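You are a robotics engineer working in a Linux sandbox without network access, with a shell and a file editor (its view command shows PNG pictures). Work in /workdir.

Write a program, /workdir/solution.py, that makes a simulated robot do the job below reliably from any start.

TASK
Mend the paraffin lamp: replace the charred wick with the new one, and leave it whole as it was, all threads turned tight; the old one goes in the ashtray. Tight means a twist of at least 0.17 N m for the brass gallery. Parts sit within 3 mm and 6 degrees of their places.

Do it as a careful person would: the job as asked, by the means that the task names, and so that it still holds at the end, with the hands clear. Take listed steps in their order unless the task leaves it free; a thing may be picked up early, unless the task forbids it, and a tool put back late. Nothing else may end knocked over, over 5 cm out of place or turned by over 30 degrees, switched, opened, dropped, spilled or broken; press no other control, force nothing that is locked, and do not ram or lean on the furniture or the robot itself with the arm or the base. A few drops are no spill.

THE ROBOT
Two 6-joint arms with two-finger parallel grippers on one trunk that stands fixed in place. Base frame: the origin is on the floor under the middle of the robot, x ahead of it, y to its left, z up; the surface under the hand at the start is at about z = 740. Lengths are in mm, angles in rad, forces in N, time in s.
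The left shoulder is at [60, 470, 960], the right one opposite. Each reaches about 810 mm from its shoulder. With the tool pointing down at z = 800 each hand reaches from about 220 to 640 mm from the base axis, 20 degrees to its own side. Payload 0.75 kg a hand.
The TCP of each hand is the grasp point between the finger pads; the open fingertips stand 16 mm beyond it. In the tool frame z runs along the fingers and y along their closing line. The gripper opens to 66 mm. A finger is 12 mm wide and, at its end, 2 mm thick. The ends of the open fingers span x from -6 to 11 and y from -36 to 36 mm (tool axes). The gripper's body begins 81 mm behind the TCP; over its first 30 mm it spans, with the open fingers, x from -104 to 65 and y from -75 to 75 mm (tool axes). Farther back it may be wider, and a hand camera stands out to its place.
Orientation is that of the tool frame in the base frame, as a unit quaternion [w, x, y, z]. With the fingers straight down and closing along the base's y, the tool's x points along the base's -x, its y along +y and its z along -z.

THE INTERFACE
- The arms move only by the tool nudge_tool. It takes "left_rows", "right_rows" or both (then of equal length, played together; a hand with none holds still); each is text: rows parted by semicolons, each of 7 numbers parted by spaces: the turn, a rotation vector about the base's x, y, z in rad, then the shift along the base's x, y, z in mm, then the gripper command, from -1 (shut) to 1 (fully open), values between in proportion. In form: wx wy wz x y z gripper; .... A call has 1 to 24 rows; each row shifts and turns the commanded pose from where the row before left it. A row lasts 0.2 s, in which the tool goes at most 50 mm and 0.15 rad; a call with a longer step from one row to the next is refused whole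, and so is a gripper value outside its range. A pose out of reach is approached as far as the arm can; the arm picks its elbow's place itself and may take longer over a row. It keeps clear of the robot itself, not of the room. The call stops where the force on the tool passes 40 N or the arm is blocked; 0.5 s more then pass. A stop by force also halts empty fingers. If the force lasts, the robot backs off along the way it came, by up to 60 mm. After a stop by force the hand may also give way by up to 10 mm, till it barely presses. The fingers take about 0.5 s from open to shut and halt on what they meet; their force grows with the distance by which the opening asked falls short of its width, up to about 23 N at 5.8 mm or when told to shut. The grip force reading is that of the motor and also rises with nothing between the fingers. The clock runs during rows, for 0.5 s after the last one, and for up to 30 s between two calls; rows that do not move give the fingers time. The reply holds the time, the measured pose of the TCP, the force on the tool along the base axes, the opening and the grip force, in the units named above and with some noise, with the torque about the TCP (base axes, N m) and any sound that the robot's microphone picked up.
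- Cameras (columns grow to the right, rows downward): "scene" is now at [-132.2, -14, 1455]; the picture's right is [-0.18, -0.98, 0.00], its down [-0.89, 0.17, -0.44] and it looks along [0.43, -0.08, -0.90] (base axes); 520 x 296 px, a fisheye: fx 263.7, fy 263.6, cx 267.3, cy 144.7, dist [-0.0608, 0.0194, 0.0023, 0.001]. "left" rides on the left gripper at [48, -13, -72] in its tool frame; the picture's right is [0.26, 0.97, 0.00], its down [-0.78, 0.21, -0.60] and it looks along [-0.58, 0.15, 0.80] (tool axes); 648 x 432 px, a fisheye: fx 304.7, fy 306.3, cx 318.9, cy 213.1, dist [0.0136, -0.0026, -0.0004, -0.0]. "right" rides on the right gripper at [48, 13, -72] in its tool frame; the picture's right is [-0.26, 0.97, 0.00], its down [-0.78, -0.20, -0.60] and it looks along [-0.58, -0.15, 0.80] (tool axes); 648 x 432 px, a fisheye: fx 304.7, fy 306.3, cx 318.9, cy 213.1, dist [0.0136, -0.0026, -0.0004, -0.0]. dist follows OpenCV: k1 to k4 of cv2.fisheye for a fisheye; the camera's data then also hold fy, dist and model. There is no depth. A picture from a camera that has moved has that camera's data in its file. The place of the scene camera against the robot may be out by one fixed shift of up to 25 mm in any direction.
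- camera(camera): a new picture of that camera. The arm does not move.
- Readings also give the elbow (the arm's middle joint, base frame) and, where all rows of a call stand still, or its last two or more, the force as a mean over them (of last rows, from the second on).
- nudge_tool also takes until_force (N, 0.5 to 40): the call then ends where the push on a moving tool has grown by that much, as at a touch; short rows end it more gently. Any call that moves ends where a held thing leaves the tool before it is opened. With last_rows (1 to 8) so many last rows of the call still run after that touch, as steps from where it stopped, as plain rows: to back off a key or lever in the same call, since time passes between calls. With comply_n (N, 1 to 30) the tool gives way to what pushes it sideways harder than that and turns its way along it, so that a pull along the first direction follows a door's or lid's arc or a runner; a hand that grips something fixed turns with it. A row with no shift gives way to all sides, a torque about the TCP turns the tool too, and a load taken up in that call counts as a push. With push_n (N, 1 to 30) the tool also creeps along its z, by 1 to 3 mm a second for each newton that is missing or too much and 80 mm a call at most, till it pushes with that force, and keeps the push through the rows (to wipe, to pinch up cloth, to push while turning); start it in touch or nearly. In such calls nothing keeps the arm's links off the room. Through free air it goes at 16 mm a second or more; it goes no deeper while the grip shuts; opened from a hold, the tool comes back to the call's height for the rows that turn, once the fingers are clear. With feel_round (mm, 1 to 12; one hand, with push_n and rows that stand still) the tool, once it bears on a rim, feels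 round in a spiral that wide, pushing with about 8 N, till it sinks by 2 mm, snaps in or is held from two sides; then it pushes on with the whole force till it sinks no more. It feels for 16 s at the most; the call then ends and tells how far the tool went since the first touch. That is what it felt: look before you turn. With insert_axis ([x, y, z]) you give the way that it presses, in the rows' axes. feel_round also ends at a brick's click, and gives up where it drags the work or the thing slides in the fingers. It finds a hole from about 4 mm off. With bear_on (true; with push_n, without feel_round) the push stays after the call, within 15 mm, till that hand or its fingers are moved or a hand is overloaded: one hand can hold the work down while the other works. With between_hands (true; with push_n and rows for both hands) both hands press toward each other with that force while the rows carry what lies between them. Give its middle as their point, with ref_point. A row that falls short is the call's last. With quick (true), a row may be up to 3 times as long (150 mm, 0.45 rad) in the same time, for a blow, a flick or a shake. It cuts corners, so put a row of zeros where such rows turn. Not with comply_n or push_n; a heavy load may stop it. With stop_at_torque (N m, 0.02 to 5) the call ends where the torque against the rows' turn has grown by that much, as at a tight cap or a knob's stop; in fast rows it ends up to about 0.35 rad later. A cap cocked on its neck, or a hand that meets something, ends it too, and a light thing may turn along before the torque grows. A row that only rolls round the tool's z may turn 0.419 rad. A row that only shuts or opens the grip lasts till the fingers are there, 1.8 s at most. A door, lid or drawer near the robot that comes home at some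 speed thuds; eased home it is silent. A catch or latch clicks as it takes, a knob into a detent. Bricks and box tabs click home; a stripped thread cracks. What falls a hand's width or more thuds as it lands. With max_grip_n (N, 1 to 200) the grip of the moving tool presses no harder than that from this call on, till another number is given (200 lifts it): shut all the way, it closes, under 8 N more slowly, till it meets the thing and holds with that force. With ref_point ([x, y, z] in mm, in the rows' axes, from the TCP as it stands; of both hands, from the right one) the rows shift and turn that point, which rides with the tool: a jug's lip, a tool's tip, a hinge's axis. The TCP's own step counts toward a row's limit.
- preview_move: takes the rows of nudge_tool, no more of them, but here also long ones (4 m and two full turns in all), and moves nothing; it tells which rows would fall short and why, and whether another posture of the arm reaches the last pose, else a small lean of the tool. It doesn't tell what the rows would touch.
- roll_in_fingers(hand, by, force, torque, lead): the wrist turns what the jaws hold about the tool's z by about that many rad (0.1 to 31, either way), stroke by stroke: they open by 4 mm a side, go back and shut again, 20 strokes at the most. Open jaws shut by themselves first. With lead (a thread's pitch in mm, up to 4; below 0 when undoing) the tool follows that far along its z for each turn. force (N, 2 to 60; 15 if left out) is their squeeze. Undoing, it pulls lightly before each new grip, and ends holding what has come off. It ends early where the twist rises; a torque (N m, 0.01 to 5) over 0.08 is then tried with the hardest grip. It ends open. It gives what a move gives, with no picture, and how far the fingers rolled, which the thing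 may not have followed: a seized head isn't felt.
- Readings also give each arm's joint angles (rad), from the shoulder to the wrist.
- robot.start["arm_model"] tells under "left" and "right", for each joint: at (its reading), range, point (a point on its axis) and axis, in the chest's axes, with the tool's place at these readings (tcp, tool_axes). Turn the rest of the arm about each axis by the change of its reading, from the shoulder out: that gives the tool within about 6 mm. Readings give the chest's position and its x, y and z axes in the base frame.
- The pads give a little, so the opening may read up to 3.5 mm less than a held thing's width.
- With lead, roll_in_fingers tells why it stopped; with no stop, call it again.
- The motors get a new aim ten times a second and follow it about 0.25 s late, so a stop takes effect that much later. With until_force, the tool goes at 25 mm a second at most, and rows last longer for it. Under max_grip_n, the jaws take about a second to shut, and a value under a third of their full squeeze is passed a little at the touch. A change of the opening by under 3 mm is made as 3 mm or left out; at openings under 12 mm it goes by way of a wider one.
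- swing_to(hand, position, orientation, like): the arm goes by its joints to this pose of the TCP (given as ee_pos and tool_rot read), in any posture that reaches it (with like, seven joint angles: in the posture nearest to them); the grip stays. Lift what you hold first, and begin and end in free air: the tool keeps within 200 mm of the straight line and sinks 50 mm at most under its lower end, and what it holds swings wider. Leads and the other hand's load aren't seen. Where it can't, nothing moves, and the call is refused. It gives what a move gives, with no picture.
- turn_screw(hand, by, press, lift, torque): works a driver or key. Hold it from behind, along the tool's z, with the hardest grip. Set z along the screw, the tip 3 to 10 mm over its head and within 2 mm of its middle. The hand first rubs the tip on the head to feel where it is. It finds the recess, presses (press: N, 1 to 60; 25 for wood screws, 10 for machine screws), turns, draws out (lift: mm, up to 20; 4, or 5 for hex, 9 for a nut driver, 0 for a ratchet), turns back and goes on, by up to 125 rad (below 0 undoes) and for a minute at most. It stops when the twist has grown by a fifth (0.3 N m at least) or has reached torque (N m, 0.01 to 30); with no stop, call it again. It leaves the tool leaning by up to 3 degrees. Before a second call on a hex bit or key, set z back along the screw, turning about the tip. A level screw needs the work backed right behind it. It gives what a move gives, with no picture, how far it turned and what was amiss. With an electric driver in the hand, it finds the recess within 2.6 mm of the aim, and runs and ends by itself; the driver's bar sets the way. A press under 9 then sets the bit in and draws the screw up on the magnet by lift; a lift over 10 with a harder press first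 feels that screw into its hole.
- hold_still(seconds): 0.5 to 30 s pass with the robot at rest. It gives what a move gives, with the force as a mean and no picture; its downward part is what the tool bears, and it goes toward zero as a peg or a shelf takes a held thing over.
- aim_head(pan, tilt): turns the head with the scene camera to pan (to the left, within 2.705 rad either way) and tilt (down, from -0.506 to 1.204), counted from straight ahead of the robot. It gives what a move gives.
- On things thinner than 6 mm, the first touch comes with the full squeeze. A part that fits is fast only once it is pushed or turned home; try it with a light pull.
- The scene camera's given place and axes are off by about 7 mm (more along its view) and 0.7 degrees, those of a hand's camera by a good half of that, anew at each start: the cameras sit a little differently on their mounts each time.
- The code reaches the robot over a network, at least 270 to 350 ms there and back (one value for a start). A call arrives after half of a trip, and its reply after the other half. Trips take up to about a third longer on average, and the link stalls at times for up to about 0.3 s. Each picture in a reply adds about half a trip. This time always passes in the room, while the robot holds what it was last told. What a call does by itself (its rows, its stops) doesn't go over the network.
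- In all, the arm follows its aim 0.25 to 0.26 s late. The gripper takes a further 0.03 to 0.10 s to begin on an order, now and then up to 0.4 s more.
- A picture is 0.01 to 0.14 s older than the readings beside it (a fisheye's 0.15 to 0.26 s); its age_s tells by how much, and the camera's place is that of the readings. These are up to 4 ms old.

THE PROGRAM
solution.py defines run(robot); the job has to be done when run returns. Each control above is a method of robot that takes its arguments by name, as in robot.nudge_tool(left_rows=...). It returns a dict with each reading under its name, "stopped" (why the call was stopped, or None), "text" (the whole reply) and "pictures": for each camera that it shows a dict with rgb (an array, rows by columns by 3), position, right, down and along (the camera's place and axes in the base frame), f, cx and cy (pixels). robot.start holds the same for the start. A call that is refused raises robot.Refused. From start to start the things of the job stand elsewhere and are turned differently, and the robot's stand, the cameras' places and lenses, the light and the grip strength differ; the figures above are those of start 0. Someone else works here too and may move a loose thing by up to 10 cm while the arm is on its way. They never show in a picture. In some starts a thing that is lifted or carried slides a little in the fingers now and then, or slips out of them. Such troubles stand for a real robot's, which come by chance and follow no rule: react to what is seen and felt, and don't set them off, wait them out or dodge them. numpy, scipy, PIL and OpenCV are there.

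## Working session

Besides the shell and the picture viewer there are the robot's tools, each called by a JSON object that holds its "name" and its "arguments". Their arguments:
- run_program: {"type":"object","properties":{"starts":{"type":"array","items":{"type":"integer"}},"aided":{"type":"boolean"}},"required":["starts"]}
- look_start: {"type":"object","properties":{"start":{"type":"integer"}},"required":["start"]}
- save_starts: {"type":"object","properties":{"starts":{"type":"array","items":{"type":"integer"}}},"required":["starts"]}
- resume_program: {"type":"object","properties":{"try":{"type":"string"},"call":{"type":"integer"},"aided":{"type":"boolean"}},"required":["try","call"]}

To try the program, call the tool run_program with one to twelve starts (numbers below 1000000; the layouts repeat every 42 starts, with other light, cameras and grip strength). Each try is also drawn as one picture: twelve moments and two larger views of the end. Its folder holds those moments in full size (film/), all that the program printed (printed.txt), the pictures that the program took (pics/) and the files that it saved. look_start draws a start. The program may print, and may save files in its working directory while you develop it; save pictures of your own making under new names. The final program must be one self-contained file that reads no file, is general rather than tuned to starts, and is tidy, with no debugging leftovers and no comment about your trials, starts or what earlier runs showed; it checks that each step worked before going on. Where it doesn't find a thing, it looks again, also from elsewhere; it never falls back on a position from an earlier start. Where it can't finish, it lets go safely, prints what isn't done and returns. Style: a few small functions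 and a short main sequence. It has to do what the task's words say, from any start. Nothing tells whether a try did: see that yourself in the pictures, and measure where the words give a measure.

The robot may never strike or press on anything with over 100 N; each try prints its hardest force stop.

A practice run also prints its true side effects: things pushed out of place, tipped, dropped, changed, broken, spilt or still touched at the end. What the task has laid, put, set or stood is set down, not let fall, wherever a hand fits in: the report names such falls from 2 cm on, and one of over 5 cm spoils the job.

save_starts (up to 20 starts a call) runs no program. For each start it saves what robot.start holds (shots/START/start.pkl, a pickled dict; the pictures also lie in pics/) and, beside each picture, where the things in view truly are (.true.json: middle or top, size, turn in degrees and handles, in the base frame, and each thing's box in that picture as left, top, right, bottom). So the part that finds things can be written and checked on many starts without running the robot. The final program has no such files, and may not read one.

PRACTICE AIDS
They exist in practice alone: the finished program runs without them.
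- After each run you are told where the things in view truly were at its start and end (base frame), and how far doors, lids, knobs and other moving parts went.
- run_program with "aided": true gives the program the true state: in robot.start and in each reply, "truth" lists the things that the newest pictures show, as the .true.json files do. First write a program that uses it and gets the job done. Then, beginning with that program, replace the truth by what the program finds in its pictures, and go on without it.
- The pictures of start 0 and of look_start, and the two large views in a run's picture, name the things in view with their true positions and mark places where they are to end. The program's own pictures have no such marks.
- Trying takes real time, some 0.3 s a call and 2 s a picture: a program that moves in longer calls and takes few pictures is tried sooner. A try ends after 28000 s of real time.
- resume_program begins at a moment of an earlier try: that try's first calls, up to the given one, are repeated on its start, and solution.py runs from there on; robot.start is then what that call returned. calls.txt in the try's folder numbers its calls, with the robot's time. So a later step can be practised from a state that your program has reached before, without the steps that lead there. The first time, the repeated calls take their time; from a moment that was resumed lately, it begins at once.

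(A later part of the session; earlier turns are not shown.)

```bash
cd /workdir; wc -l src/*.py; cat final.sh mk.sh; cat src/a_geo.py src/b_see.py
```

```text
  199 src/a_geo.py
  199 src/b_see.py
   31 src/c_parts.py
  346 src/d_hand.py
  572 src/e_job.py
 1347 total
#!/bin/bash
cat src/a_geo.py src/b_see.py src/c_parts.py src/d_hand.py src/e_job.py | grep -vE '^\s*_(trace|cal|twists|mishap)\(' > solution.py
python -c "import solution" && wc solution.py && grep -nE '\b_[a-z]+\(' solution.py
#!/bin/bash
# mk.sh [RUN CALL [extra.py]] : development build
cat src/a_geo.py src/b_see.py src/c_parts.py src/d_hand.py src/e_job.py > solution.py
if [ -n "$1" ]; then python - $1 $2 >> solution.py <<'P'
import sys,pickle,base64
s=pickle.load(open(sys.argv[1]+'/states.pkl','rb'))[int(sys.argv[2])]
print('\n_RESUME=%r'%base64.b64encode(pickle.dumps(s)))
P
fi
[ -n "$3" ] && cat $3 >> solution.py
cat dev.py >> solution.py; python -c "import solution"
"""Mend a paraffin lamp: take it apart, exchange the wick and build it up again.

All parts are round, so each is found by fitting the outline of its profile to the edges in a
hand camera's picture.  The fixed font and the fingers serve to calibrate arms and cameras.
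Lengths are in mm; poses are 4 x 4 matrices; a part's origin is the middle of its underside.
"""
from contextlib import suppress
from itertools import product

import cv2
import numpy as np
from numpy.linalg import inv, norm
from scipy.optimize import least_squares
from scipy.spatial import ConvexHull
from scipy.spatial.transform import Rotation


class Trouble(Exception):
    """A step that could not be done."""


class OutOfReach(Trouble):
    """A place that the working hand can't get at."""


class Grave(Trouble):
    """A move that ended against something, or a thing that is nowhere to be found."""


# ---------------------------------------------------------------- poses

def pose(position=(0, 0, 0), turn=(0, 0, 0)):
    result = np.eye(4)
    result[:3, :3] = cv2.Rodrigues(np.array(turn, float))[0]
    result[:3, 3] = position
    return result


def frame(position, axes):
    """The pose with these three (nearly square) axes."""
    u, _, vt = np.linalg.svd(np.transpose(axes))
    result = pose(position)
    result[:3, :3] = u @ vt
    return result


def moved(start, step):
    """start, shifted by step[:3] and turned in place by step[3:], in base axes."""
    result = pose(turn=step[3:]) @ start
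    result[:3, 3] = start[:3, 3] + step[:3]
    return result


def step_between(start, end):
    turn = Rotation.from_matrix(end[:3, :3] @ start[:3, :3].T).as_rotvec()
    return np.r_[end[:3, 3] - start[:3, 3], turn]


def raised(start, height):
    return pose((0, 0, height)) @ start


def upright(place):
    return pose(place[:3, 3])


def apart(one, other):
    """The distance between two poses, seen from above."""
    return norm((one - other)[:2, 3])


def carry(by, points):
    return np.asarray(points) @ by[:3, :3].T + by[:3, 3]


def tilt_of(place):
    return np.degrees(np.arccos(np.clip(place[2, 2], -1, 1)))


def spread(across, up, tilt):
    """Covariance of a pose step, from its deviations in mm and degrees."""
    return np.diag(np.r_[across, across, up, np.radians([tilt] * 3)] ** 2)


def grid(reach, pitch, heights=(0,)):
    line = np.arange(-(reach // pitch), reach // pitch + 1) * pitch
    points = np.stack(np.meshgrid(line, line, heights), -1).reshape(-1, 3).astype(float)
    return points[norm(points[:, :2], axis=1) <= reach]


# ---------------------------------------------------------------- shapes

class Round:
    """A body of revolution.  Its profile lists (radius, height, edge) up the outside and down the
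    inside; edge is 1 where a rim shows, and -1 where glass lies outward of that rim."""

    def __init__(self, *profile, glass=False):
        self.profile, self.glass = np.array(profile, float), glass
        self.radius, self.height = self.profile[:, :2].max(0)
        filled = np.zeros((int(self.height * 4) + 17, int(self.radius * 4) + 9), np.uint8)
        cv2.fillPoly(filled, [np.round((self.profile[:, :2] + (0, 2)) * 4).astype(np.int32)], 1)
        self.filled = cv2.erode(filled, np.ones((4, 4)), borderType=cv2.BORDER_REPLICATE) > 0

    def hides(self, points, eye):
        """Which of the points the body hides from the eye."""
        length = norm(eye - points, axis=1, keepdims=True)
        way = (eye - points) / length
        size = np.hypot(self.radius, self.height / 2)
        nearest = (((0, 0, self.height / 2) - points) * way).sum(1, keepdims=True)
        along = np.clip(nearest + np.arange(-size, size, 0.7), 1.0, length)
        x, y, z = np.moveaxis(points[:, None] + way[:, None] * along[..., None], -1, 0)
        row = np.clip(z * 4 + 8.5, 0, self.filled.shape[0] - 1).astype(int)
        column = np.clip(np.hypot(x, y) * 4 + 0.5, 0, self.filled.shape[1] - 1).astype(int)
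        return self.filled[row, column].any(1)

    def outline(self, eye, pitch):
        """Points and directions of the rims and contours that the eye sees."""
        corners = self.profile[:, :2]
        sides = np.roll(corners, -1, 0) - corners
        lengths = norm(sides, axis=1)
        sides = sides / lengths[:, None]
        away, bearing = np.hypot(eye[0], eye[1]) + 1e-6, np.arctan2(eye[1], eye[0])
        rows = []
        for i, (r, z, edge) in enumerate(self.profile):
            angles = np.linspace(0, 2 * np.pi, int(2 * np.pi * r / pitch), endpoint=False)
            before, after = (dz * (away * np.cos(angles) - r) > dr * (eye[2] - z)
                             for dr, dz in (sides[i - 1], sides[i]))
            seen = (before != after) | (edge != 0) & (before | after)
            senses = np.where(before == after, edge, np.where(after, 1, -1))
            rows += [(r, z, a, 0, 0, sense) for a, sense in zip(angles[seen], senses[seen])]
            dr, dz = sides[i]
            if abs(dz) > 1e-3 and r + abs(dr) > 0 and abs(r + dr * (eye[2] - z) / dz) < away:
                angle = np.arccos((r + dr * (eye[2] - z) / dz) / away)
                count = int(lengths[i] / pitch + 0.6)
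                rows += [(r + dr * s, z + dz * s, k * angle, k * dr, k * dz, 0) for k in (-1, 1)
                         for s in (np.arange(count) + 0.5) * lengths[i] / max(count, 1)]
        r, z, angle, dr, dz, rim = np.reshape(rows, (-1, 6)).T
        c, s = np.cos(angle + bearing), np.sin(angle + bearing)
        points, ways = np.c_[r * c, r * s, z], np.c_[dr * c - rim * s, dr * s + rim * c, dz]
        seen = ~self.hides(points, eye)
        return points[seen], ways[seen]

    def pillars(self, place):
        """Upright cylinders that cover the body at this place: their tops' middles, and radii."""
        radii, heights = self.profile[:, :2].T
        rise = np.outer(radii, (0, 0, norm(place[:2, 2])))
        return place[:3, 3] + np.outer(heights, place[:3, 2]) + rise, radii

    def span(self, place):
        """How low and how high the body reaches at this place."""
        tops, radii = self.pillars(place)
        return (tops[:, 2] - 2 * radii * norm(place[:2, 2])).min(), tops[:, 2].max()

    def laid(self, point, tilt, bearing):
        """Its pose when it rests at the point, tipped by tilt degrees toward the bearing."""
        place = pose(turn=np.radians(tilt) * np.array([-np.sin(bearing), np.cos(bearing), 0]))
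        return pose(point - np.r_[place[:2, 2] * self.height / 2, self.span(place)[0]]) @ place

    def top(self, first, height):
        """The profile from its first-th corner on, lifted by height, to be set on another."""
        return self.profile[first:] + (0, height, 0)


def cylinder(radius, height):
    return Round((0, 0, 0), (radius, 0, 0), (radius, height, 0), (0, height, 0))


class Fingers:
    """The two fingers at some opening, in the tool frame."""
    glass, height = False, 0
    EDGES = np.array([[(-26.2, 6.9, -52), (-1.4, 0, 15.5)], [(-1.4, 0, 15.5), (8.5, 0.1, 15.5)],
                      [(8.2, 2, 15.5), (17.9, 23.3, -33)]])
    BLADE = ConvexHull(np.r_[EDGES.reshape(-1, 3), [(22, 6, -42), (-26, 30, -52), (22, 28, -42)]])
    ROOT = ConvexHull([(x, y, z) for y in (6, 33) for x, z in
                       ((-27, -52), (19, -36), (29, -49), (29, -58), (22, -90), (-22, -90))])

    def __init__(self, opening):
        self.gap = np.array([0, opening / 2, 0])

    def hides(self, points, eye):
        hidden = np.zeros(len(points), bool)
        for mirror in ((1, 1, 1), (1, -1, 1)):
            for planes in (self.BLADE.equations, self.ROOT.equations):
                a, b = ((p * mirror - self.gap) @ planes[:, :3].T + planes[:, 3] - 1.2
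                        for p in (points, eye))
                cross = a / np.where(a == b, 1e-9, a - b)
                enter = np.where(b < a, cross, 0).max(1).clip(0)
                hidden |= enter < np.where(b >= a, cross, 1).min(1).clip(None, 1)
        return hidden

    def outline(self, eye, pitch):
        points, ways = [], []
        for mirror in ((1, 1, 1), (1, -1, 1)):
            for (a, b), count in zip((self.EDGES + self.gap) * mirror, (24, 5, 24)):
                points += [a + (b - a) * s for s in np.linspace(0.1, 0.9, count)]
                ways += [(b - a) / norm(b - a)] * count
        return np.array(points), np.array(ways)


# ---------------------------------------------------------------- seeing

def contrast(change, glass):
    """How strong an edge a change of tones is.  Glass shows by the yellow that it takes away."""
    return 3 * (-change[..., 2]).clip(0) if glass else norm(change, axis=-1)


class View:
    """A fisheye picture, the camera's pose, and the (shape, pose) pairs that block its sight."""

    def __init__(self, picture, camera=None, screens=()):
        axes = [picture[k] for k in ("right", "down", "along")]
        self.camera = frame(picture["position"], axes) if camera is None else camera
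        self.screens = [(shape, place) for shape, place in screens if not shape.glass]
        self.focal = np.float32([picture["f"], picture["fy"]])
        self.centre = np.float32([picture["cx"], picture["cy"]])
        self.lens = np.float32([*picture["dist"][::-1], 1])
        self.rgb = np.asarray(picture["rgb"], np.float32)
        red, green, blue = np.moveaxis(16 * np.sqrt(self.rgb + 4), -1, 0)
        tones = [(red + green + blue) / 3, red - green, (red + green - 2 * blue) / 1.7]
        self.tones = cv2.GaussianBlur(np.dstack(tones), (0, 0), 0.8)
        self.size, self.maps = np.array(self.rgb.shape[1::-1]), {}
        self.heeded = np.ones(self.rgb.shape[:2], np.uint8)

    def image(self, x, y, z):
        """The columns and rows of points in the camera's frame."""
        off = np.sqrt(x * x + y * y) + 1e-9
        angle = np.arctan2(off, z)
        scale = angle * np.polyval(self.lens, angle * angle) / off
        return x * scale * self.focal[0] + self.centre[0], y * scale * self.focal[1] + self.centre[1]

    def project(self, points):
        return np.stack(self.image(*carry(inv(self.camera), points).T), -1)

    def index(self, columns, rows):
        """Where these pixels are in an array of the picture."""
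        return tuple(np.clip(v + 0.5, 0, n - 1).astype(int) for v, n in zip((rows, columns), self.rgb.shape))

    def ignore(self, shape, place):
        """Pay no heed to the pixels that show this."""
        pixels = self.project(self.outline(shape, place, 3.0)[0]).astype(np.int32)
        if len(pixels):
            cv2.fillConvexPoly(self.heeded, cv2.convexHull(pixels), 0)
            cv2.polylines(self.heeded, [cv2.convexHull(pixels)], True, 0, 7)

    def shows(self, points):
        """Which points lie in the heeded part of the picture, and behind no screen."""
        pixels = self.project(points)
        seen = ((pixels > 4) & (pixels < self.size - 5)).all(1) & (self.heeded[self.index(*pixels.T)] > 0)
        seen &= norm(pixels - self.centre, axis=1) < 1.08 * self.focal[0]
        for shape, place in self.screens:
            seen &= ~shape.hides(carry(inv(place), points), (inv(place) @ self.camera)[:3, 3])
        return seen

    def outline(self, shape, place, pixel_pitch):
        """The shape's outline in the base frame: its points, and each a little farther on."""
        eye = (inv(place) @ self.camera)[:3, 3]
        distance = norm(eye - (0, 0, shape.height / 2))
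        points, ways = shape.outline(eye, pixel_pitch * distance / self.focal[0])
        return carry(place, points), carry(place, points + 0.1 * ways)

    def normals(self, points, onward):
        pixels = self.project(points)
        way = self.project(onward) - pixels
        return pixels, way[..., ::-1] * (1, -1) / (norm(way, axis=-1, keepdims=True) + 1e-12)

    def edges(self, pixels, normals, window, glass):
        """Offset along the normal and strength of the likeliest edge at each pixel."""
        offsets = np.arange(-2 * window - 1.5, 2 * window + 1.6, 0.5)
        lines = pixels[:, None] + normals[:, None] * offsets[:, None]
        aside = (normals[:, ::-1] * (1, -1))[:, None]
        tones = sum(cv2.remap(self.tones, (lines + k * aside).astype(np.float32), None,
                              cv2.INTER_LINEAR, borderMode=cv2.BORDER_REPLICATE)
                    for k in (-1.2, 0, 1.2)) / 3
        slope = contrast(tones[:, 2:] - tones[:, :-2], glass)
        low, middle, high = slope[:, :-2], slope[:, 1:-1], slope[:, 2:]
        merit = ((middle >= low) & (middle > high)) * np.sqrt(middle)
        merit *= np.exp(-0.5 * (offsets[2:-2] / window) ** 2)
        best = np.arange(len(pixels)), merit.argmax(1)
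        shift = 0.25 * (low - high)[best] / np.minimum((low - 2 * middle + high)[best], -1e-6)
        found = merit[best] > 0
        return offsets[2:-2][best[1]] + found * shift, found * middle[best]

    def edge_maps(self, blur, glass):
        """How much of an edge there is near each pixel, for directions 22.5 degrees apart."""
        if (blur, glass) not in self.maps:
            gx, gy = (cv2.Sobel(self.tones, -1, *d, scale=1 / 8) for d in ((1, 0), (0, 1)))
            angles = np.arange(16 if glass else 8, dtype=np.float32) * np.float32(np.pi / 8)
            slopes = np.array([contrast(gx * np.cos(a) + gy * np.sin(a), glass) for a in angles])
            slopes = (slopes - np.maximum(np.roll(slopes, 4, 0), np.roll(slopes, -4, 0))).clip(0)
            self.maps[blur, glass] = np.array([
                cv2.GaussianBlur(m, (0, 0), blur) - 0.7 * cv2.blur(m, (int(5 * blur) * 2 + 9,) * 2)
                for m in self.heeded * slopes / (slopes + 5)])
        return self.maps[blur, glass]

    def rate(self, shape, place, shifts, blur):
        """How near to edges the shape's outline lies, at each of these small shifts of its place."""
        maps, (points, onward) = self.edge_maps(blur, shape.glass), self.outline(shape, place, 4.0)
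        seen = self.shows(points)
        normals = self.normals(points[seen], onward[seen])[1]
        turns = np.round(np.arctan2(normals[:, 1], normals[:, 0]) * 8 / np.pi).astype(int) % len(maps)
        points, shifts = np.float32(carry(inv(self.camera), points[seen])), np.float32(shifts @ self.camera[:3, :3])
        sums = [maps[(turns, *self.index(*self.image(*map(np.add.outer, some.T, points.T))))].sum(1)
                for some in np.array_split(shifts, 1 + len(shifts) // 150)]
        return np.concatenate(sums) / max(seen.sum(), 0.7 * len(seen), 1)

    def colours(self, points):
        return self.rgb[self.index(*self.project(points).T)]


class Fit:
    """A shape's pose fitted to the edges in one or more views, from a guess with a covariance.
    support is the share of its visible outline that lies on edges; sure: more than chance gives."""

    def __init__(self, views, shape, guess, doubt, window=4.0):
        self.place, prior = guess, inv(doubt)
        for width in np.r_[np.geomspace(window, 1.0, 8), 1.0, 1.0]:
            rows = [self.measure(view, shape, width) for view in views]
            slopes, offsets, strengths = (np.concatenate(column) for column in zip(*rows))
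            weights = np.clip(strengths / 8, 0, 1) ** 2 / (1 + (2 * offsets / width) ** 2) ** 2
            weights /= width ** 2
            self.information = slopes.T @ (slopes * weights[:, None])
            pull = slopes.T @ (weights * offsets) - prior @ step_between(guess, self.place)
            self.place = moved(self.place, np.linalg.solve(self.information + prior, pull))
        self.count = max(len(offsets), 40)
        hits = np.clip((strengths - 2) / 4, 0, 1) * np.exp(-(offsets / 0.9) ** 2)
        self.support = hits.sum() / self.count
        self.sure = self.support > 0.28 + 1.6 / np.sqrt(self.count)

    def measure(self, view, shape, width):
        points, onward = view.outline(shape, self.place, 3.0)
        seen = view.shows(points)
        if not seen.any():
            return np.zeros((0, 6)), np.zeros(0), np.zeros(0)
        points = points[seen]
        pixels, normals = view.normals(points, onward[seen])
        slope = np.stack([((view.project(points + 0.01 * axis) - pixels) * normals).sum(1) / 0.01
                          for axis in np.eye(3)], 1)
        slopes = np.c_[slope, np.cross(points - self.place[:3, 3], slope)]
        return (slopes, *view.edges(pixels, normals, width, shape.glass))


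def search(views, shape, guesses, shifts, doubt, blur=1.5, tries=3):
    """Fits from the likeliest of these shifts of the guesses, the best one first."""
    scores = np.zeros((len(guesses), len(shifts)))
    cells = np.unique(np.round(shifts[:, :2] / 40), axis=0, return_inverse=True)[1].ravel()
    for view, cell in product(views, range(cells.max() + 1)):
        near = shifts[cells == cell]
        scores[:, cells == cell] += [view.rate(shape, pose(near.mean(0)) @ guess, near - near.mean(0), blur)
                                     for guess in guesses]
    fits = []
    spacing = 2.5 * blur * norm(guesses[0][:3, 3] - views[0].camera[:3, 3]) / views[0].focal[0]
    for _ in range(tries):
        k, best = np.unravel_index(scores.argmax(), scores.shape)
        fits.append(Fit(views, shape, pose(shifts[best]) @ guesses[k], doubt, 2 * blur))
        scores[k, norm(shifts - shifts[best], axis=1) < spacing] = -np.inf
    return sorted(fits, key=lambda fit: -fit.support)


def seek(view, shape, place, reach=140):
    """Where the shape stands, at about this place or else within reach of it, or None."""
    for shifts, blur in ((grid(8, 1.2, np.arange(-4, 5, 2)), 2), (grid(reach, 2.5), 2.5)):
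        fit = search([view], shape, [place], shifts, spread(3, 2, 1), blur)[0]
        if fit.sure:
            return fit.place
    return None


def seek_askew(view, shape, place, scope=1, sink=9):
    """How the shape sits at about this place, where it may be cocked, or None.  scope widens the
    search; the shape can't be more than sink mm lower."""
    shifts = grid(6 + 3 * scope, 1 + scope / 4, np.arange(1 - sink, 7 + 7 * scope, 2))
    cocked = [place @ pose(turn=turn) for turn in grid(0.25 * scope, 0.1)]
    fits = [fit for guesses, tilt in (([place], 1), (cocked, 2))
            for fit in search([view], shape, guesses, shifts, spread(3, 3, tilt), 2, 3 * scope)
            if fit.sure and fit.place[2, 3] > place[2, 3] - sink]
    return max(fits, key=lambda fit: fit.support).place if fits else None


def scan(view, shape, points, tilt=0):
    """The best fit of the shape at any of these points of the board, standing or lying at this tilt."""
    bearings = np.linspace(0, 2 * np.pi, int(0.6 * shape.height) if tilt else 1, endpoint=False)
    guesses = [shape.laid(points.mean(0), tilt, bearing) for bearing in bearings]
    doubt, tries = (spread(3, 2, 4), 30) if tilt else (spread(3, 2, 1), 8)
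    return search([view], shape, guesses, points - points.mean(0), doubt, 2, tries)[0]


def find_blue(view, near, reach):
    """The middle of the blue ashtray, if it is to be seen within reach of near."""
    line = np.arange(-reach - 60, reach + 61, 3.0)
    points = np.stack(np.meshgrid(line, line, 12), -1).reshape(-1, 3) + near
    red, _, blue = view.colours(points).T
    votes = view.shows(points) * np.where(blue > 1.4 * red + 12, 1.0, -1.0)
    disc = cv2.getStructuringElement(cv2.MORPH_ELLIPSE, (37, 37))
    scores = cv2.filter2D(votes.reshape(len(line), -1), -1, disc / disc.sum(),
                          borderType=cv2.BORDER_CONSTANT)
    return points[scores.argmax()] - (0, 0, 12) if scores.max() > 0.3 else None
```

```bash
cd /workdir; cat src/c_parts.py src/d_hand.py
```

```text
# ---------------------------------------------------------------- the lamp's parts

WICK = Round((0, 0, 0), (6.6, 0, 0), (7.6, 2, 0), (7.7, 21, 1), (12.3, 21, 1), (12.4, 29.3, 1),
             (6.7, 29.5, 1), (6.4, 41, 1), (0, 41, 0))
CONE = Round((19.3, 0, 1), (19.3, 2.4, 1), (16.1, 2.4, 1), (16.2, 16.6, 0), (11.2, 27.1, 1),
             (8.1, 27.1, 1), (8.1, 20, 0), (0, 20, 0), (0, 0, 0))
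GALLERY = Round((25.8, 0, 1), (25.8, 36.6, 1), (23.7, 36.6, 1), (23, 22.6, 1), (17.1, 22.8, 1),
                (18.5, 20.5, 0), (21.4, 19, 0), (21.3, 0, 1))
CHIMNEY = Round((0, 0, 0), (21.5, 0, 1), (21.5, 14, 0), (24, 23, 0), (27.4, 33, 0), (27.4, 40, 0),
                (23.2, 53, 0), (18.3, 64, 0), (17, 70.5, 0), (23, 70.5, 0), (23, 73.5, 1),
                (16.8, 73.5, -1), (16.7, 110.4, 1), (14.2, 110.4, -1), (14.2, 104, 0), (0, 104, 0),
                glass=True)
SHADE = Round((60, 0, 0), (59.3, 2.5, 1), (57.4, 7.2, 1), (50.7, 21.8, 0), (40.3, 31, 0),
              (23.6, 43.7, 1), (23.6, 60.7, 1), (18.4, 60.7, 1), (18.4, 30, 0), (0, 30, 0),
              (0, 0, 0))
BOWL = [(0, 0, 0), (60, 0, 0), (60, 6, 0), (25, 14, 0), (35, 18, 0), (42, 22.3, 0), (48.6, 26.8, 0),
        (51.4, 30.6, 0), (54.2, 36.7, 0), (54.4, 45.5, 0), (51.6, 52, 0), (47.8, 58.6, 0),
        (43.5, 61.7, 0), (34.8, 65.4, 0), (25.6, 67.6, 1), (25.9, 75.4, 1)]
NECK = [*BOWL, (19.8, 75.4, 1), (19.8, 92, 1)]

# The lamp as it grows; the glass is left out.
FONT = Round(*NECK, (9.6, 92, 1), (8.5, 90, 0), (0, 70, 0))
WITH_WICK = Round(*NECK, *WICK.top(4, 71))
WITH_CONE = Round(*NECK[:-1], *CONE.top(1, 92)[:-1])
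WITH_GALLERY = Round(*BOWL, *GALLERY.top(1, 76.2)[:2], (23.7, 100, 0), (0, 100, 0))
LAMP = Round(*BOWL, (25.8, 112.8, 0), (0.1, 112.8, 0), (0.1, 135.5, 0), *SHADE.top(0, 135.5)[:-1])

# What is only to be kept clear of.
ASHTRAY, POST = cylinder(53, 18), cylinder(12, 24)


# ---------------------------------------------------------------- the hands

TABLE, BOARD = 740.0, 749.0                 # heights of the table and of the lamp board on it
ARM = 606.0                                 # from shoulder to wrist, stretched out
WRIST = np.array([0, 0, -200.0])            # in the tool frame
JOINTS = [0, 1, 3, 4, 5, 6]                 # the readings that belong to real joints
SLACK = np.array([5.2, 10, 8.3, 2.5, 2, 5.8]) / 1000    # how far each joint trails its command
TIP = np.array([3.0, 0, 15.5])              # between the fingertips, in the tool frame
OPEN = 66.0                                 # the fingers' widest opening
FINGER = np.array([*product((-1, 9), [3], [16]), *product((-9, 11), [8], [3]),
                   *product((-14, 14), [14], [-10]), *product((-20, 17), [21], [-26]),
                   *product((-27, 0, 29), (7, 33), [-42])])
BODY = np.array([*product((40, 65), (-35, -12, 12, 35), (-64, -85, -110)),
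                 *product(np.linspace(-104, 32, 8), np.linspace(-75, 75, 8), [-81]),
                 *product([45], (-40, -15, 15, 40), (-130, -160, -190))])
MOUNTS = {side: frame((48.2, -13 * s, -72.4), [(0.2555 * s, 0.9668, 0), (-0.7757, 0.2055 * s, -0.597),
                                              (-0.577, 0.152 * s, 0.802)])
          for side, s in (("left", 1), ("right", -1))}


def aim(tip, lean, bearing):
    """The tool pose with the fingertips at tip, pointing down and lean degrees along the bearing."""
    return pose(tip, (0, 0, bearing)) @ pose(turn=(0, np.pi - np.radians(lean), 0)) @ pose(-TIP)


def hull(opening):
    """Points on the outside of the gripper, in the tool frame."""
    finger = FINGER + (0, opening / 2, 0)
    return np.r_[BODY, finger, finger * (1, -1, 1)]


def forearm(wrist):
    """How the forearm is turned when the wrist is at this point from the shoulder."""
    slope = np.arcsin(wrist[2] / norm(wrist)) - np.arccos(min(1, norm(wrist) / ARM))
    return Rotation.from_euler("ZY", (np.arctan2(wrist[1], wrist[0]), np.pi / 2 - slope))


class Hand:
    """An arm with its gripper and camera.  It calibrates itself from what it sees of the lamp.
    load is the part that it carries, and hold the pose of that in the tool frame."""

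    def __init__(self, robot, side):
        self.robot, self.side = robot, side
        model, chest = robot.start["arm_model"][side], robot.start["chest position"]
        self.zero = np.array(model["at"])[JOINTS]
        self.points = np.array(model["point"])[JOINTS] + chest
        self.axes = np.array(model["axis"])[JOINTS]
        self.axes /= norm(self.axes, axis=1, keepdims=True)
        self.end = frame(np.add(model["tcp"], chest), model["tool_axes"])
        self.offsets, self.mount = np.zeros(6), MOUNTS[side]
        self.grip, self.load, self.hold, self.calibrated = OPEN, None, None, False
        self.read(robot.start)
        self.command = self.chain(self.joints)[0]

    def read(self, reply):
        self.reply = reply
        self.joints = np.array(reply[self.side + "_joint angles"])[JOINTS]
        self.opening = reply[self.side + "_grip_width"]
        return reply

    def chain(self, joints):
        """The tool's pose at these angles, and its derivative by them."""
        link, lines = np.eye(4), []
        for point, axis, angle in zip(self.points, self.axes, joints - self.zero):
            lines.append((carry(link, point), link[:3, :3] @ axis))
            link = link @ pose(point, axis * angle) @ pose(-point)
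        tool = link @ self.end
        points, axes = np.swapaxes(lines, 0, 1)
        return tool, np.c_[np.cross(axes, tool[:3, 3] - points), axes].T

    @property
    def tool(self):
        return self.chain(self.joints + self.offsets)[0]

    def shift(self, by):
        """Move the arm's model, to make it agree with that of the other arm."""
        self.points, self.end = self.points + by, pose(by) @ self.end

    def foot(self, tool):
        """Where this tool pose puts the load's underside, or else the fingertips."""
        return carry(tool, self.hold[:3, 3] if self.load else TIP)

    def lifted(self, tool, level):
        """The tool pose, raised till no point of the gripper or its load is below this level."""
        low = carry(tool, hull(self.opening))[:, 2].min()
        if self.load:
            low = min(low, self.load.shape.span(tool @ self.hold)[0])
        return raised(tool, max(0, level - low))

    def holds_on(self):
        return self.load is not None and self.opening > 8

    def solve(self, target, joints):
        """The readings, near the given ones, at which the tool is truly at the target."""
        for _ in range(30):
            tool, slope = self.chain(joints + self.offsets)
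            step = np.linalg.solve(slope, step_between(tool, target))
            joints = joints + step / max(1, np.abs(step).max() / 0.3)
            if np.abs(step).max() < 1e-5:
                return joints
        raise Trouble(f"the {self.side} hand can't reach {target[:3, 3].round()}")

    def wrist(self, target):
        """Where the wrist is for this tool pose, from the shoulder."""
        return carry(target, WRIST) - self.points[1]

    def posture(self, target):
        """The twist, bend and roll of the wrist for this tool pose."""
        return (forearm(self.wrist(target)).inv() * Rotation.from_matrix(target[:3, :3])).as_euler("ZYZ")

    def overreach(self, target):
        """How far the target lies beyond where the elbow stays bent and the upper arm raised."""
        wrist = self.wrist(target)
        bend = max(0.115, 0.2 - self.offsets[1] - np.arcsin(wrist[2] / norm(wrist)))
        return norm(wrist) - ARM * np.cos(bend)

    def reaches(self, target, rise):
        """Whether the arm can work at the target, and rise from there."""
        if not -430 < self.overreach(target) < -5 or self.overreach(raised(target, rise)) > 0:
            return False
        twist, bend, roll = self.posture(target)
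        return abs(twist) < 2.8 and 0.25 < bend < 2.1 and abs(roll) < 2.85

    def drawn_in(self, target, spare=0):
        """The target, moved toward the shoulder as far as it takes to reach it with this to spare."""
        while self.overreach(target) > -spare:
            way = self.wrist(target) * (-1, -1, -0.01)
            target = pose(way / norm(way)) @ target
        return target

    def bearing(self, point):
        return np.arctan2(*(np.array(point[:2]) - self.points[1, :2])[::-1])

    def outlook(self, point, back, height, lean=0.0, turn=0.0):
        """A pose within reach that looks at the point from at least back mm before it."""
        bearing = self.bearing(point) + turn
        for far in np.arange(back, 700, 20):
            target = aim(point + (-far * np.cos(bearing), -far * np.sin(bearing), height), lean, bearing)
            if self.reaches(target, 30):
                return target
        return self.drawn_in(target)

    def play(self, steps):
        """Send the steps as rows."""
        grip = 2 * self.grip / OPEN - 1
        rows = [" ".join(f"{v:.5f}" for v in (*step[3:], *step[:3], grip)) for step in steps]
        for step in steps:
            self.command = moved(self.command, step)
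        for first in range(0, len(rows), 24):
            self.read(self.robot.nudge_tool(**{self.side + "_rows": ";".join(rows[first:first + 24])}))
            if why := self.reply["stopped"]:
                self.command = self.chain(self.joints)[0]
                raise (Trouble if "held thing" in why else Grave)(f"the {self.side} hand was {why}")

    def anchor(self):
        """In free air: make the robot's commanded pose exactly the one that is kept here."""
        turn = Rotation.from_matrix(self.command[:3, :3]).as_quat()
        self.read(self.robot.swing_to(hand=self.side, position=self.command[:3, 3].tolist(),
                                      orientation=np.roll(turn, 1).tolist(),
                                      like=self.reply[self.side + "_joint angles"]))

    def steer(self, commands):
        """Lead the commanded pose through these joint angles, from the present ones."""
        poses, steps = [self.chain(joints)[0] for joints in (self.joints, *commands)], []
        for step in map(step_between, poses, poses[1:]):
            count = int(max(norm(step[:3]) / 49, norm(step[3:]) / 0.148)) + 1
            steps += [step / count] * count
        self.play(steps)

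    def glide(self, *targets, speed=140, spare=0):
        """Straight moves; each joint's slack is taken up for them and let go after them."""
        path = [self.joints]
        for start, end in zip((self.tool, *targets), targets):
            step = step_between(start, end)
            count = int(max(norm(step[:3]) / (0.2 * speed), norm(step[3:]) / 0.08)) + 1
            for s in np.arange(1, count + 1) / count:
                stop = self.drawn_in(moved(start, step * s * s * (3 - 2 * s)), spare)
                path.append(self.solve(stop, path[-1]))
        path = np.array(path)
        driven = np.ptp(path, axis=0) > (0.001, 0.001, 0.001, 0.002, 0.002, 0.003)
        leads = np.sign(np.diff(path, axis=0)) * SLACK
        commands = self.joints + driven * (path[1:] + leads - self.joints)
        self.steer([*commands, commands[-1], commands[-1], commands[-1] - driven * leads[-1]])

    def rise(self, level, speed=60):
        self.glide(self.lifted(self.tool, level), speed=speed)

    def fly(self, target, level):
        """Go up to the level, across and down to the target; the wrist's joints take the direct way."""
        start, end = (np.r_[self.wrist(tool), self.posture(tool)] for tool in (self.tool, target))
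        stops = []
        for stop in np.linspace(start, end, 2 + int(np.abs(end - start)[3:].sum() / 1.5)):
            turn = forearm(stop[:3]) * Rotation.from_euler("ZYZ", stop[3:])
            stops.append(self.lifted(pose(self.points[1] + stop[:3], turn.as_rotvec()) @ pose(-WRIST), level))
        self.glide(*stops, target, spare=12)

    def miss(self, target):
        """How far off the target the hand is; a hundredth of a rad counts as a millimetre."""
        return max(norm(self.foot(self.tool) - self.foot(target)), 100 * norm(step_between(self.tool, target)[3:]))

    def settle(self, target, within):
        for _ in range(4):
            if self.miss(target) > within:
                self.glide(target, speed=40)

    def lower(self, target, beyond=0.0, fine=False):
        """Sink to the target in short steps, while the wrist keeps the load on its line, and feel
        on by beyond mm.  It ends at a touch; gives the height over the target."""
        goal, pushed, lowest, stalled, forces = self.foot(target), np.zeros(6), np.inf, 0.0, []
        for _ in range(80):
            tool, slope = self.chain(self.joints + self.offsets)
            at = self.foot(tool)
            off, height, lowest = (goal - at)[:2], at[2] - goal[2], min(lowest, at[2])
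            if len(forces) > 2 and (stalled > 5.2 or forces[-1] > np.median(forces[1:]) + 4.5):
                self.play([(0, 0, 1.5, 0, 0, 0)])
                break
            if height < 0.8 - beyond:
                break
            drop = np.clip(0.6 * height, 1.8, 9 if not fine else 6 if norm(off) < 1.4 else 1.8)
            step = np.linalg.solve(slope, (0, 0, -drop, 0, 0, 0))
            wrist = (slope[:3] + np.cross(slope[3:].T, at - tool[:3, 3]).T)[:2, 3:5]
            if height > 2.5:
                turns = np.linalg.solve(wrist, np.clip(off, -2, 2))
                step[3:5] += 0.6 * turns * (abs(turns[0]) * norm(wrist[:, 0]) > 1.0, True)
            way = np.where(np.abs(step) > 0.0006, np.sign(step), pushed)
            self.steer([self.joints + step + 0.5 * SLACK * (way - pushed)])
            sunk, pushed = lowest - self.foot(self.tool)[2], way
            stalled = stalled + min(drop - sunk, 3) if len(forces) > 1 and sunk < 0.3 * drop else 0.0
            forces.append(self.reply[self.side + "_ft_force"][2])
            _trace(self, self.foot(self.tool) - goal, stalled)
        self.steer([self.joints - (0.8, 0.8, 0.8, 0, 0, 0) * SLACK * pushed])
        return height

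    def feel_in(self, height):
        """Bear lightly on the load; if it stays over this height, feel round till it slips in."""
        rows = {self.side + "_rows": ";".join(["0 0 0 0 0 0 -1"] * 4)}
        for feeling in ({}, {"feel_round": 4}):
            if self.foot(self.tool)[2] > height:
                self.read(self.robot.nudge_tool(**rows, push_n=4, insert_axis=[0, 0, -1], **feeling))
                self.command = self.chain(self.joints)[0]

    def roll(self, to, pace=0.4, lead=0.0):
        """Roll the wrist to this angle, following a thread of this lead; rising angles unscrew."""
        angle = self.joints[5] - to
        count = int(abs(angle) / pace) + 1
        self.play([np.r_[0, 0, -lead / (2 * np.pi), self.command[:3, 2]] * angle / count] * count)

    def twist(self):
        """The wrist's torque in the sense of screwing on, its own friction included."""
        return -self.command[:3, 2] @ self.reply[self.side + "_torque"]

        self.grip = opening
        self.play([np.zeros(6)] * 3)

    def picture(self):
        return self.robot.camera(camera=self.side)["pictures"][self.side]

    def view(self, picture, tool):
        return View(picture, tool @ self.mount, [(Fingers(self.opening), tool)])

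    def look(self):
        return self.view(self.picture(), self.tool)


def rest(hand):
    """Take the hand up and out of the way."""
    aside = (340, 430 * np.sign(hand.points[1, 1]), 1020)
    hand.fly(aim(aside, 0, hand.bearing(aside)), 990)


def find_lamp(robot):
    for pan, tilt in ((0.1, 0.87), (0.4, 0.8), (-0.2, 0.8)):
        robot.aim_head(pan=pan, tilt=tilt)
        view = View(robot.camera(camera="scene")["pictures"]["scene"])
        fit = search([view], LAMP, [pose((450, 100, BOARD))], grid(300, 4), spread(20, 10, 1), tries=8)[0]
        if fit.support > 0.45:
            return pose((*fit.place[:2, 3], BOARD))
    raise Trouble("the lamp isn't to be seen")


def weight_of(doubt):
    return np.linalg.cholesky(inv(doubt)).T


def sight_fingers(hand, pictures):
    """The tool's pose as the camera sees it, from the open fingers, and the weight of that."""
    views = [View(picture, MOUNTS[hand.side]) for picture in pictures]
    fit = search(views, Fingers(hand.opening), [pose()], grid(13, 1, np.arange(-13, 14, 1.5)),
                 spread(4, 4, 0.3), blur=2)[0]
    if fit.support < 0.5:
        raise Trouble(f"the {hand.side} camera doesn't show its fingers")
    doubt = inv(fit.information / len(views) + 1e-3 * np.eye(6)) + spread(0.2, 0.3, 0.1)
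    return inv(MOUNTS[hand.side]) @ fit.place, weight_of(doubt)


def sight_landmark(view, shape, near):
    """The shape's pose as a camera of doubtful pose sees it, and the weight of that; or None."""
    middle = np.array([0, 0, 0.7 * shape.height])
    guesses = [near @ pose(middle, np.radians([a, b, 0])) @ pose(-middle)
               for a, b in product((-4.5, 0, 4.5), repeat=2)]
    fit = search([view], shape, guesses, grid(65, 5, (-12, 0, 12)), spread(20, 20, 4), 4, 6)[0]
    lever = fit.place[:3, 3] - view.camera[:3, 3]
    play = np.r_[np.c_[np.eye(3), np.cross(np.eye(3), lever).T], np.eye(6)[3:5]]
    doubt = inv(fit.information[:5, :5] + 1e-6 * np.eye(5)) + play @ spread(0.7, 0.7, 0.15) @ play.T
    return (inv(view.camera) @ fit.place, weight_of(doubt)) if fit.support > 0.48 else None


def misfit(values, hand, fingers, sightings):
    """How badly these joint offsets, camera shift and lamp position explain the sightings."""
    offsets, shift, lamp = values[:6], values[6:12], values[12:]
    mount, first = moved(MOUNTS[hand.side], shift), sightings[0][0]
    drift = hand.chain(first + offsets)[0] - hand.chain(first)[0]
    errors = [offsets / np.radians([3, 1.5, 1.5, 4, 4, 2]), drift[:3, 3] / 6,
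              shift[3:] / np.radians(0.3), [(lamp[2] - BOARD) / 2],
              fingers[1] @ step_between(pose(), mount @ fingers[0])]
    for joints, seen, weight in sightings:
        place = hand.chain(joints + offsets)[0] @ mount @ seen
        errors.append(weight @ np.r_[place[:3, 3] - lamp, -place[1, 2], place[0, 2]])
    return np.concatenate(errors)


def calibrate(hand, shape, lamp):
    """Work out the hand's joint offsets and camera mount from several looks at the lamp, which has
    this shape and stands at about this place; gives its true place."""
    shots = []
    for back, height, lean, turn in ((130, 240, 0, 0.6), (130, 240, 0, 0), (130, 235, 5, -0.7),
                                     (180, 170, 15, 0)):
        hand.glide(hand.outlook(lamp[:3, 3], back, height, lean, turn * np.sign(hand.points[1, 1])))
        shots.append((hand.picture(), hand.joints, hand.tool))
    fingers = sight_fingers(hand, [shot[0] for shot in shots])
    hand.mount = inv(fingers[0])
    sightings = [(joints, *seen) for picture, joints, tool in shots
                 if (seen := sight_landmark(hand.view(picture, tool), shape, lamp))]
    if len(sightings) < 3:
        raise Trouble(f"the {hand.side} hand doesn't see the lamp well enough")
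    start = np.r_[hand.offsets, step_between(MOUNTS[hand.side], hand.mount), lamp[:3, 3]]
    best = least_squares(misfit, start, x_scale="jac", loss="soft_l1", f_scale=2,
                         args=(hand, fingers, sightings))
    _cal(hand, best, len(sightings))
    if best.cost > 25:
        raise Trouble(f"the {hand.side} hand's sightings of the lamp don't agree")
    hand.offsets, hand.mount, hand.calibrated = best.x[:6], moved(MOUNTS[hand.side], best.x[6:12]), True
    return pose(best.x[12:])
```

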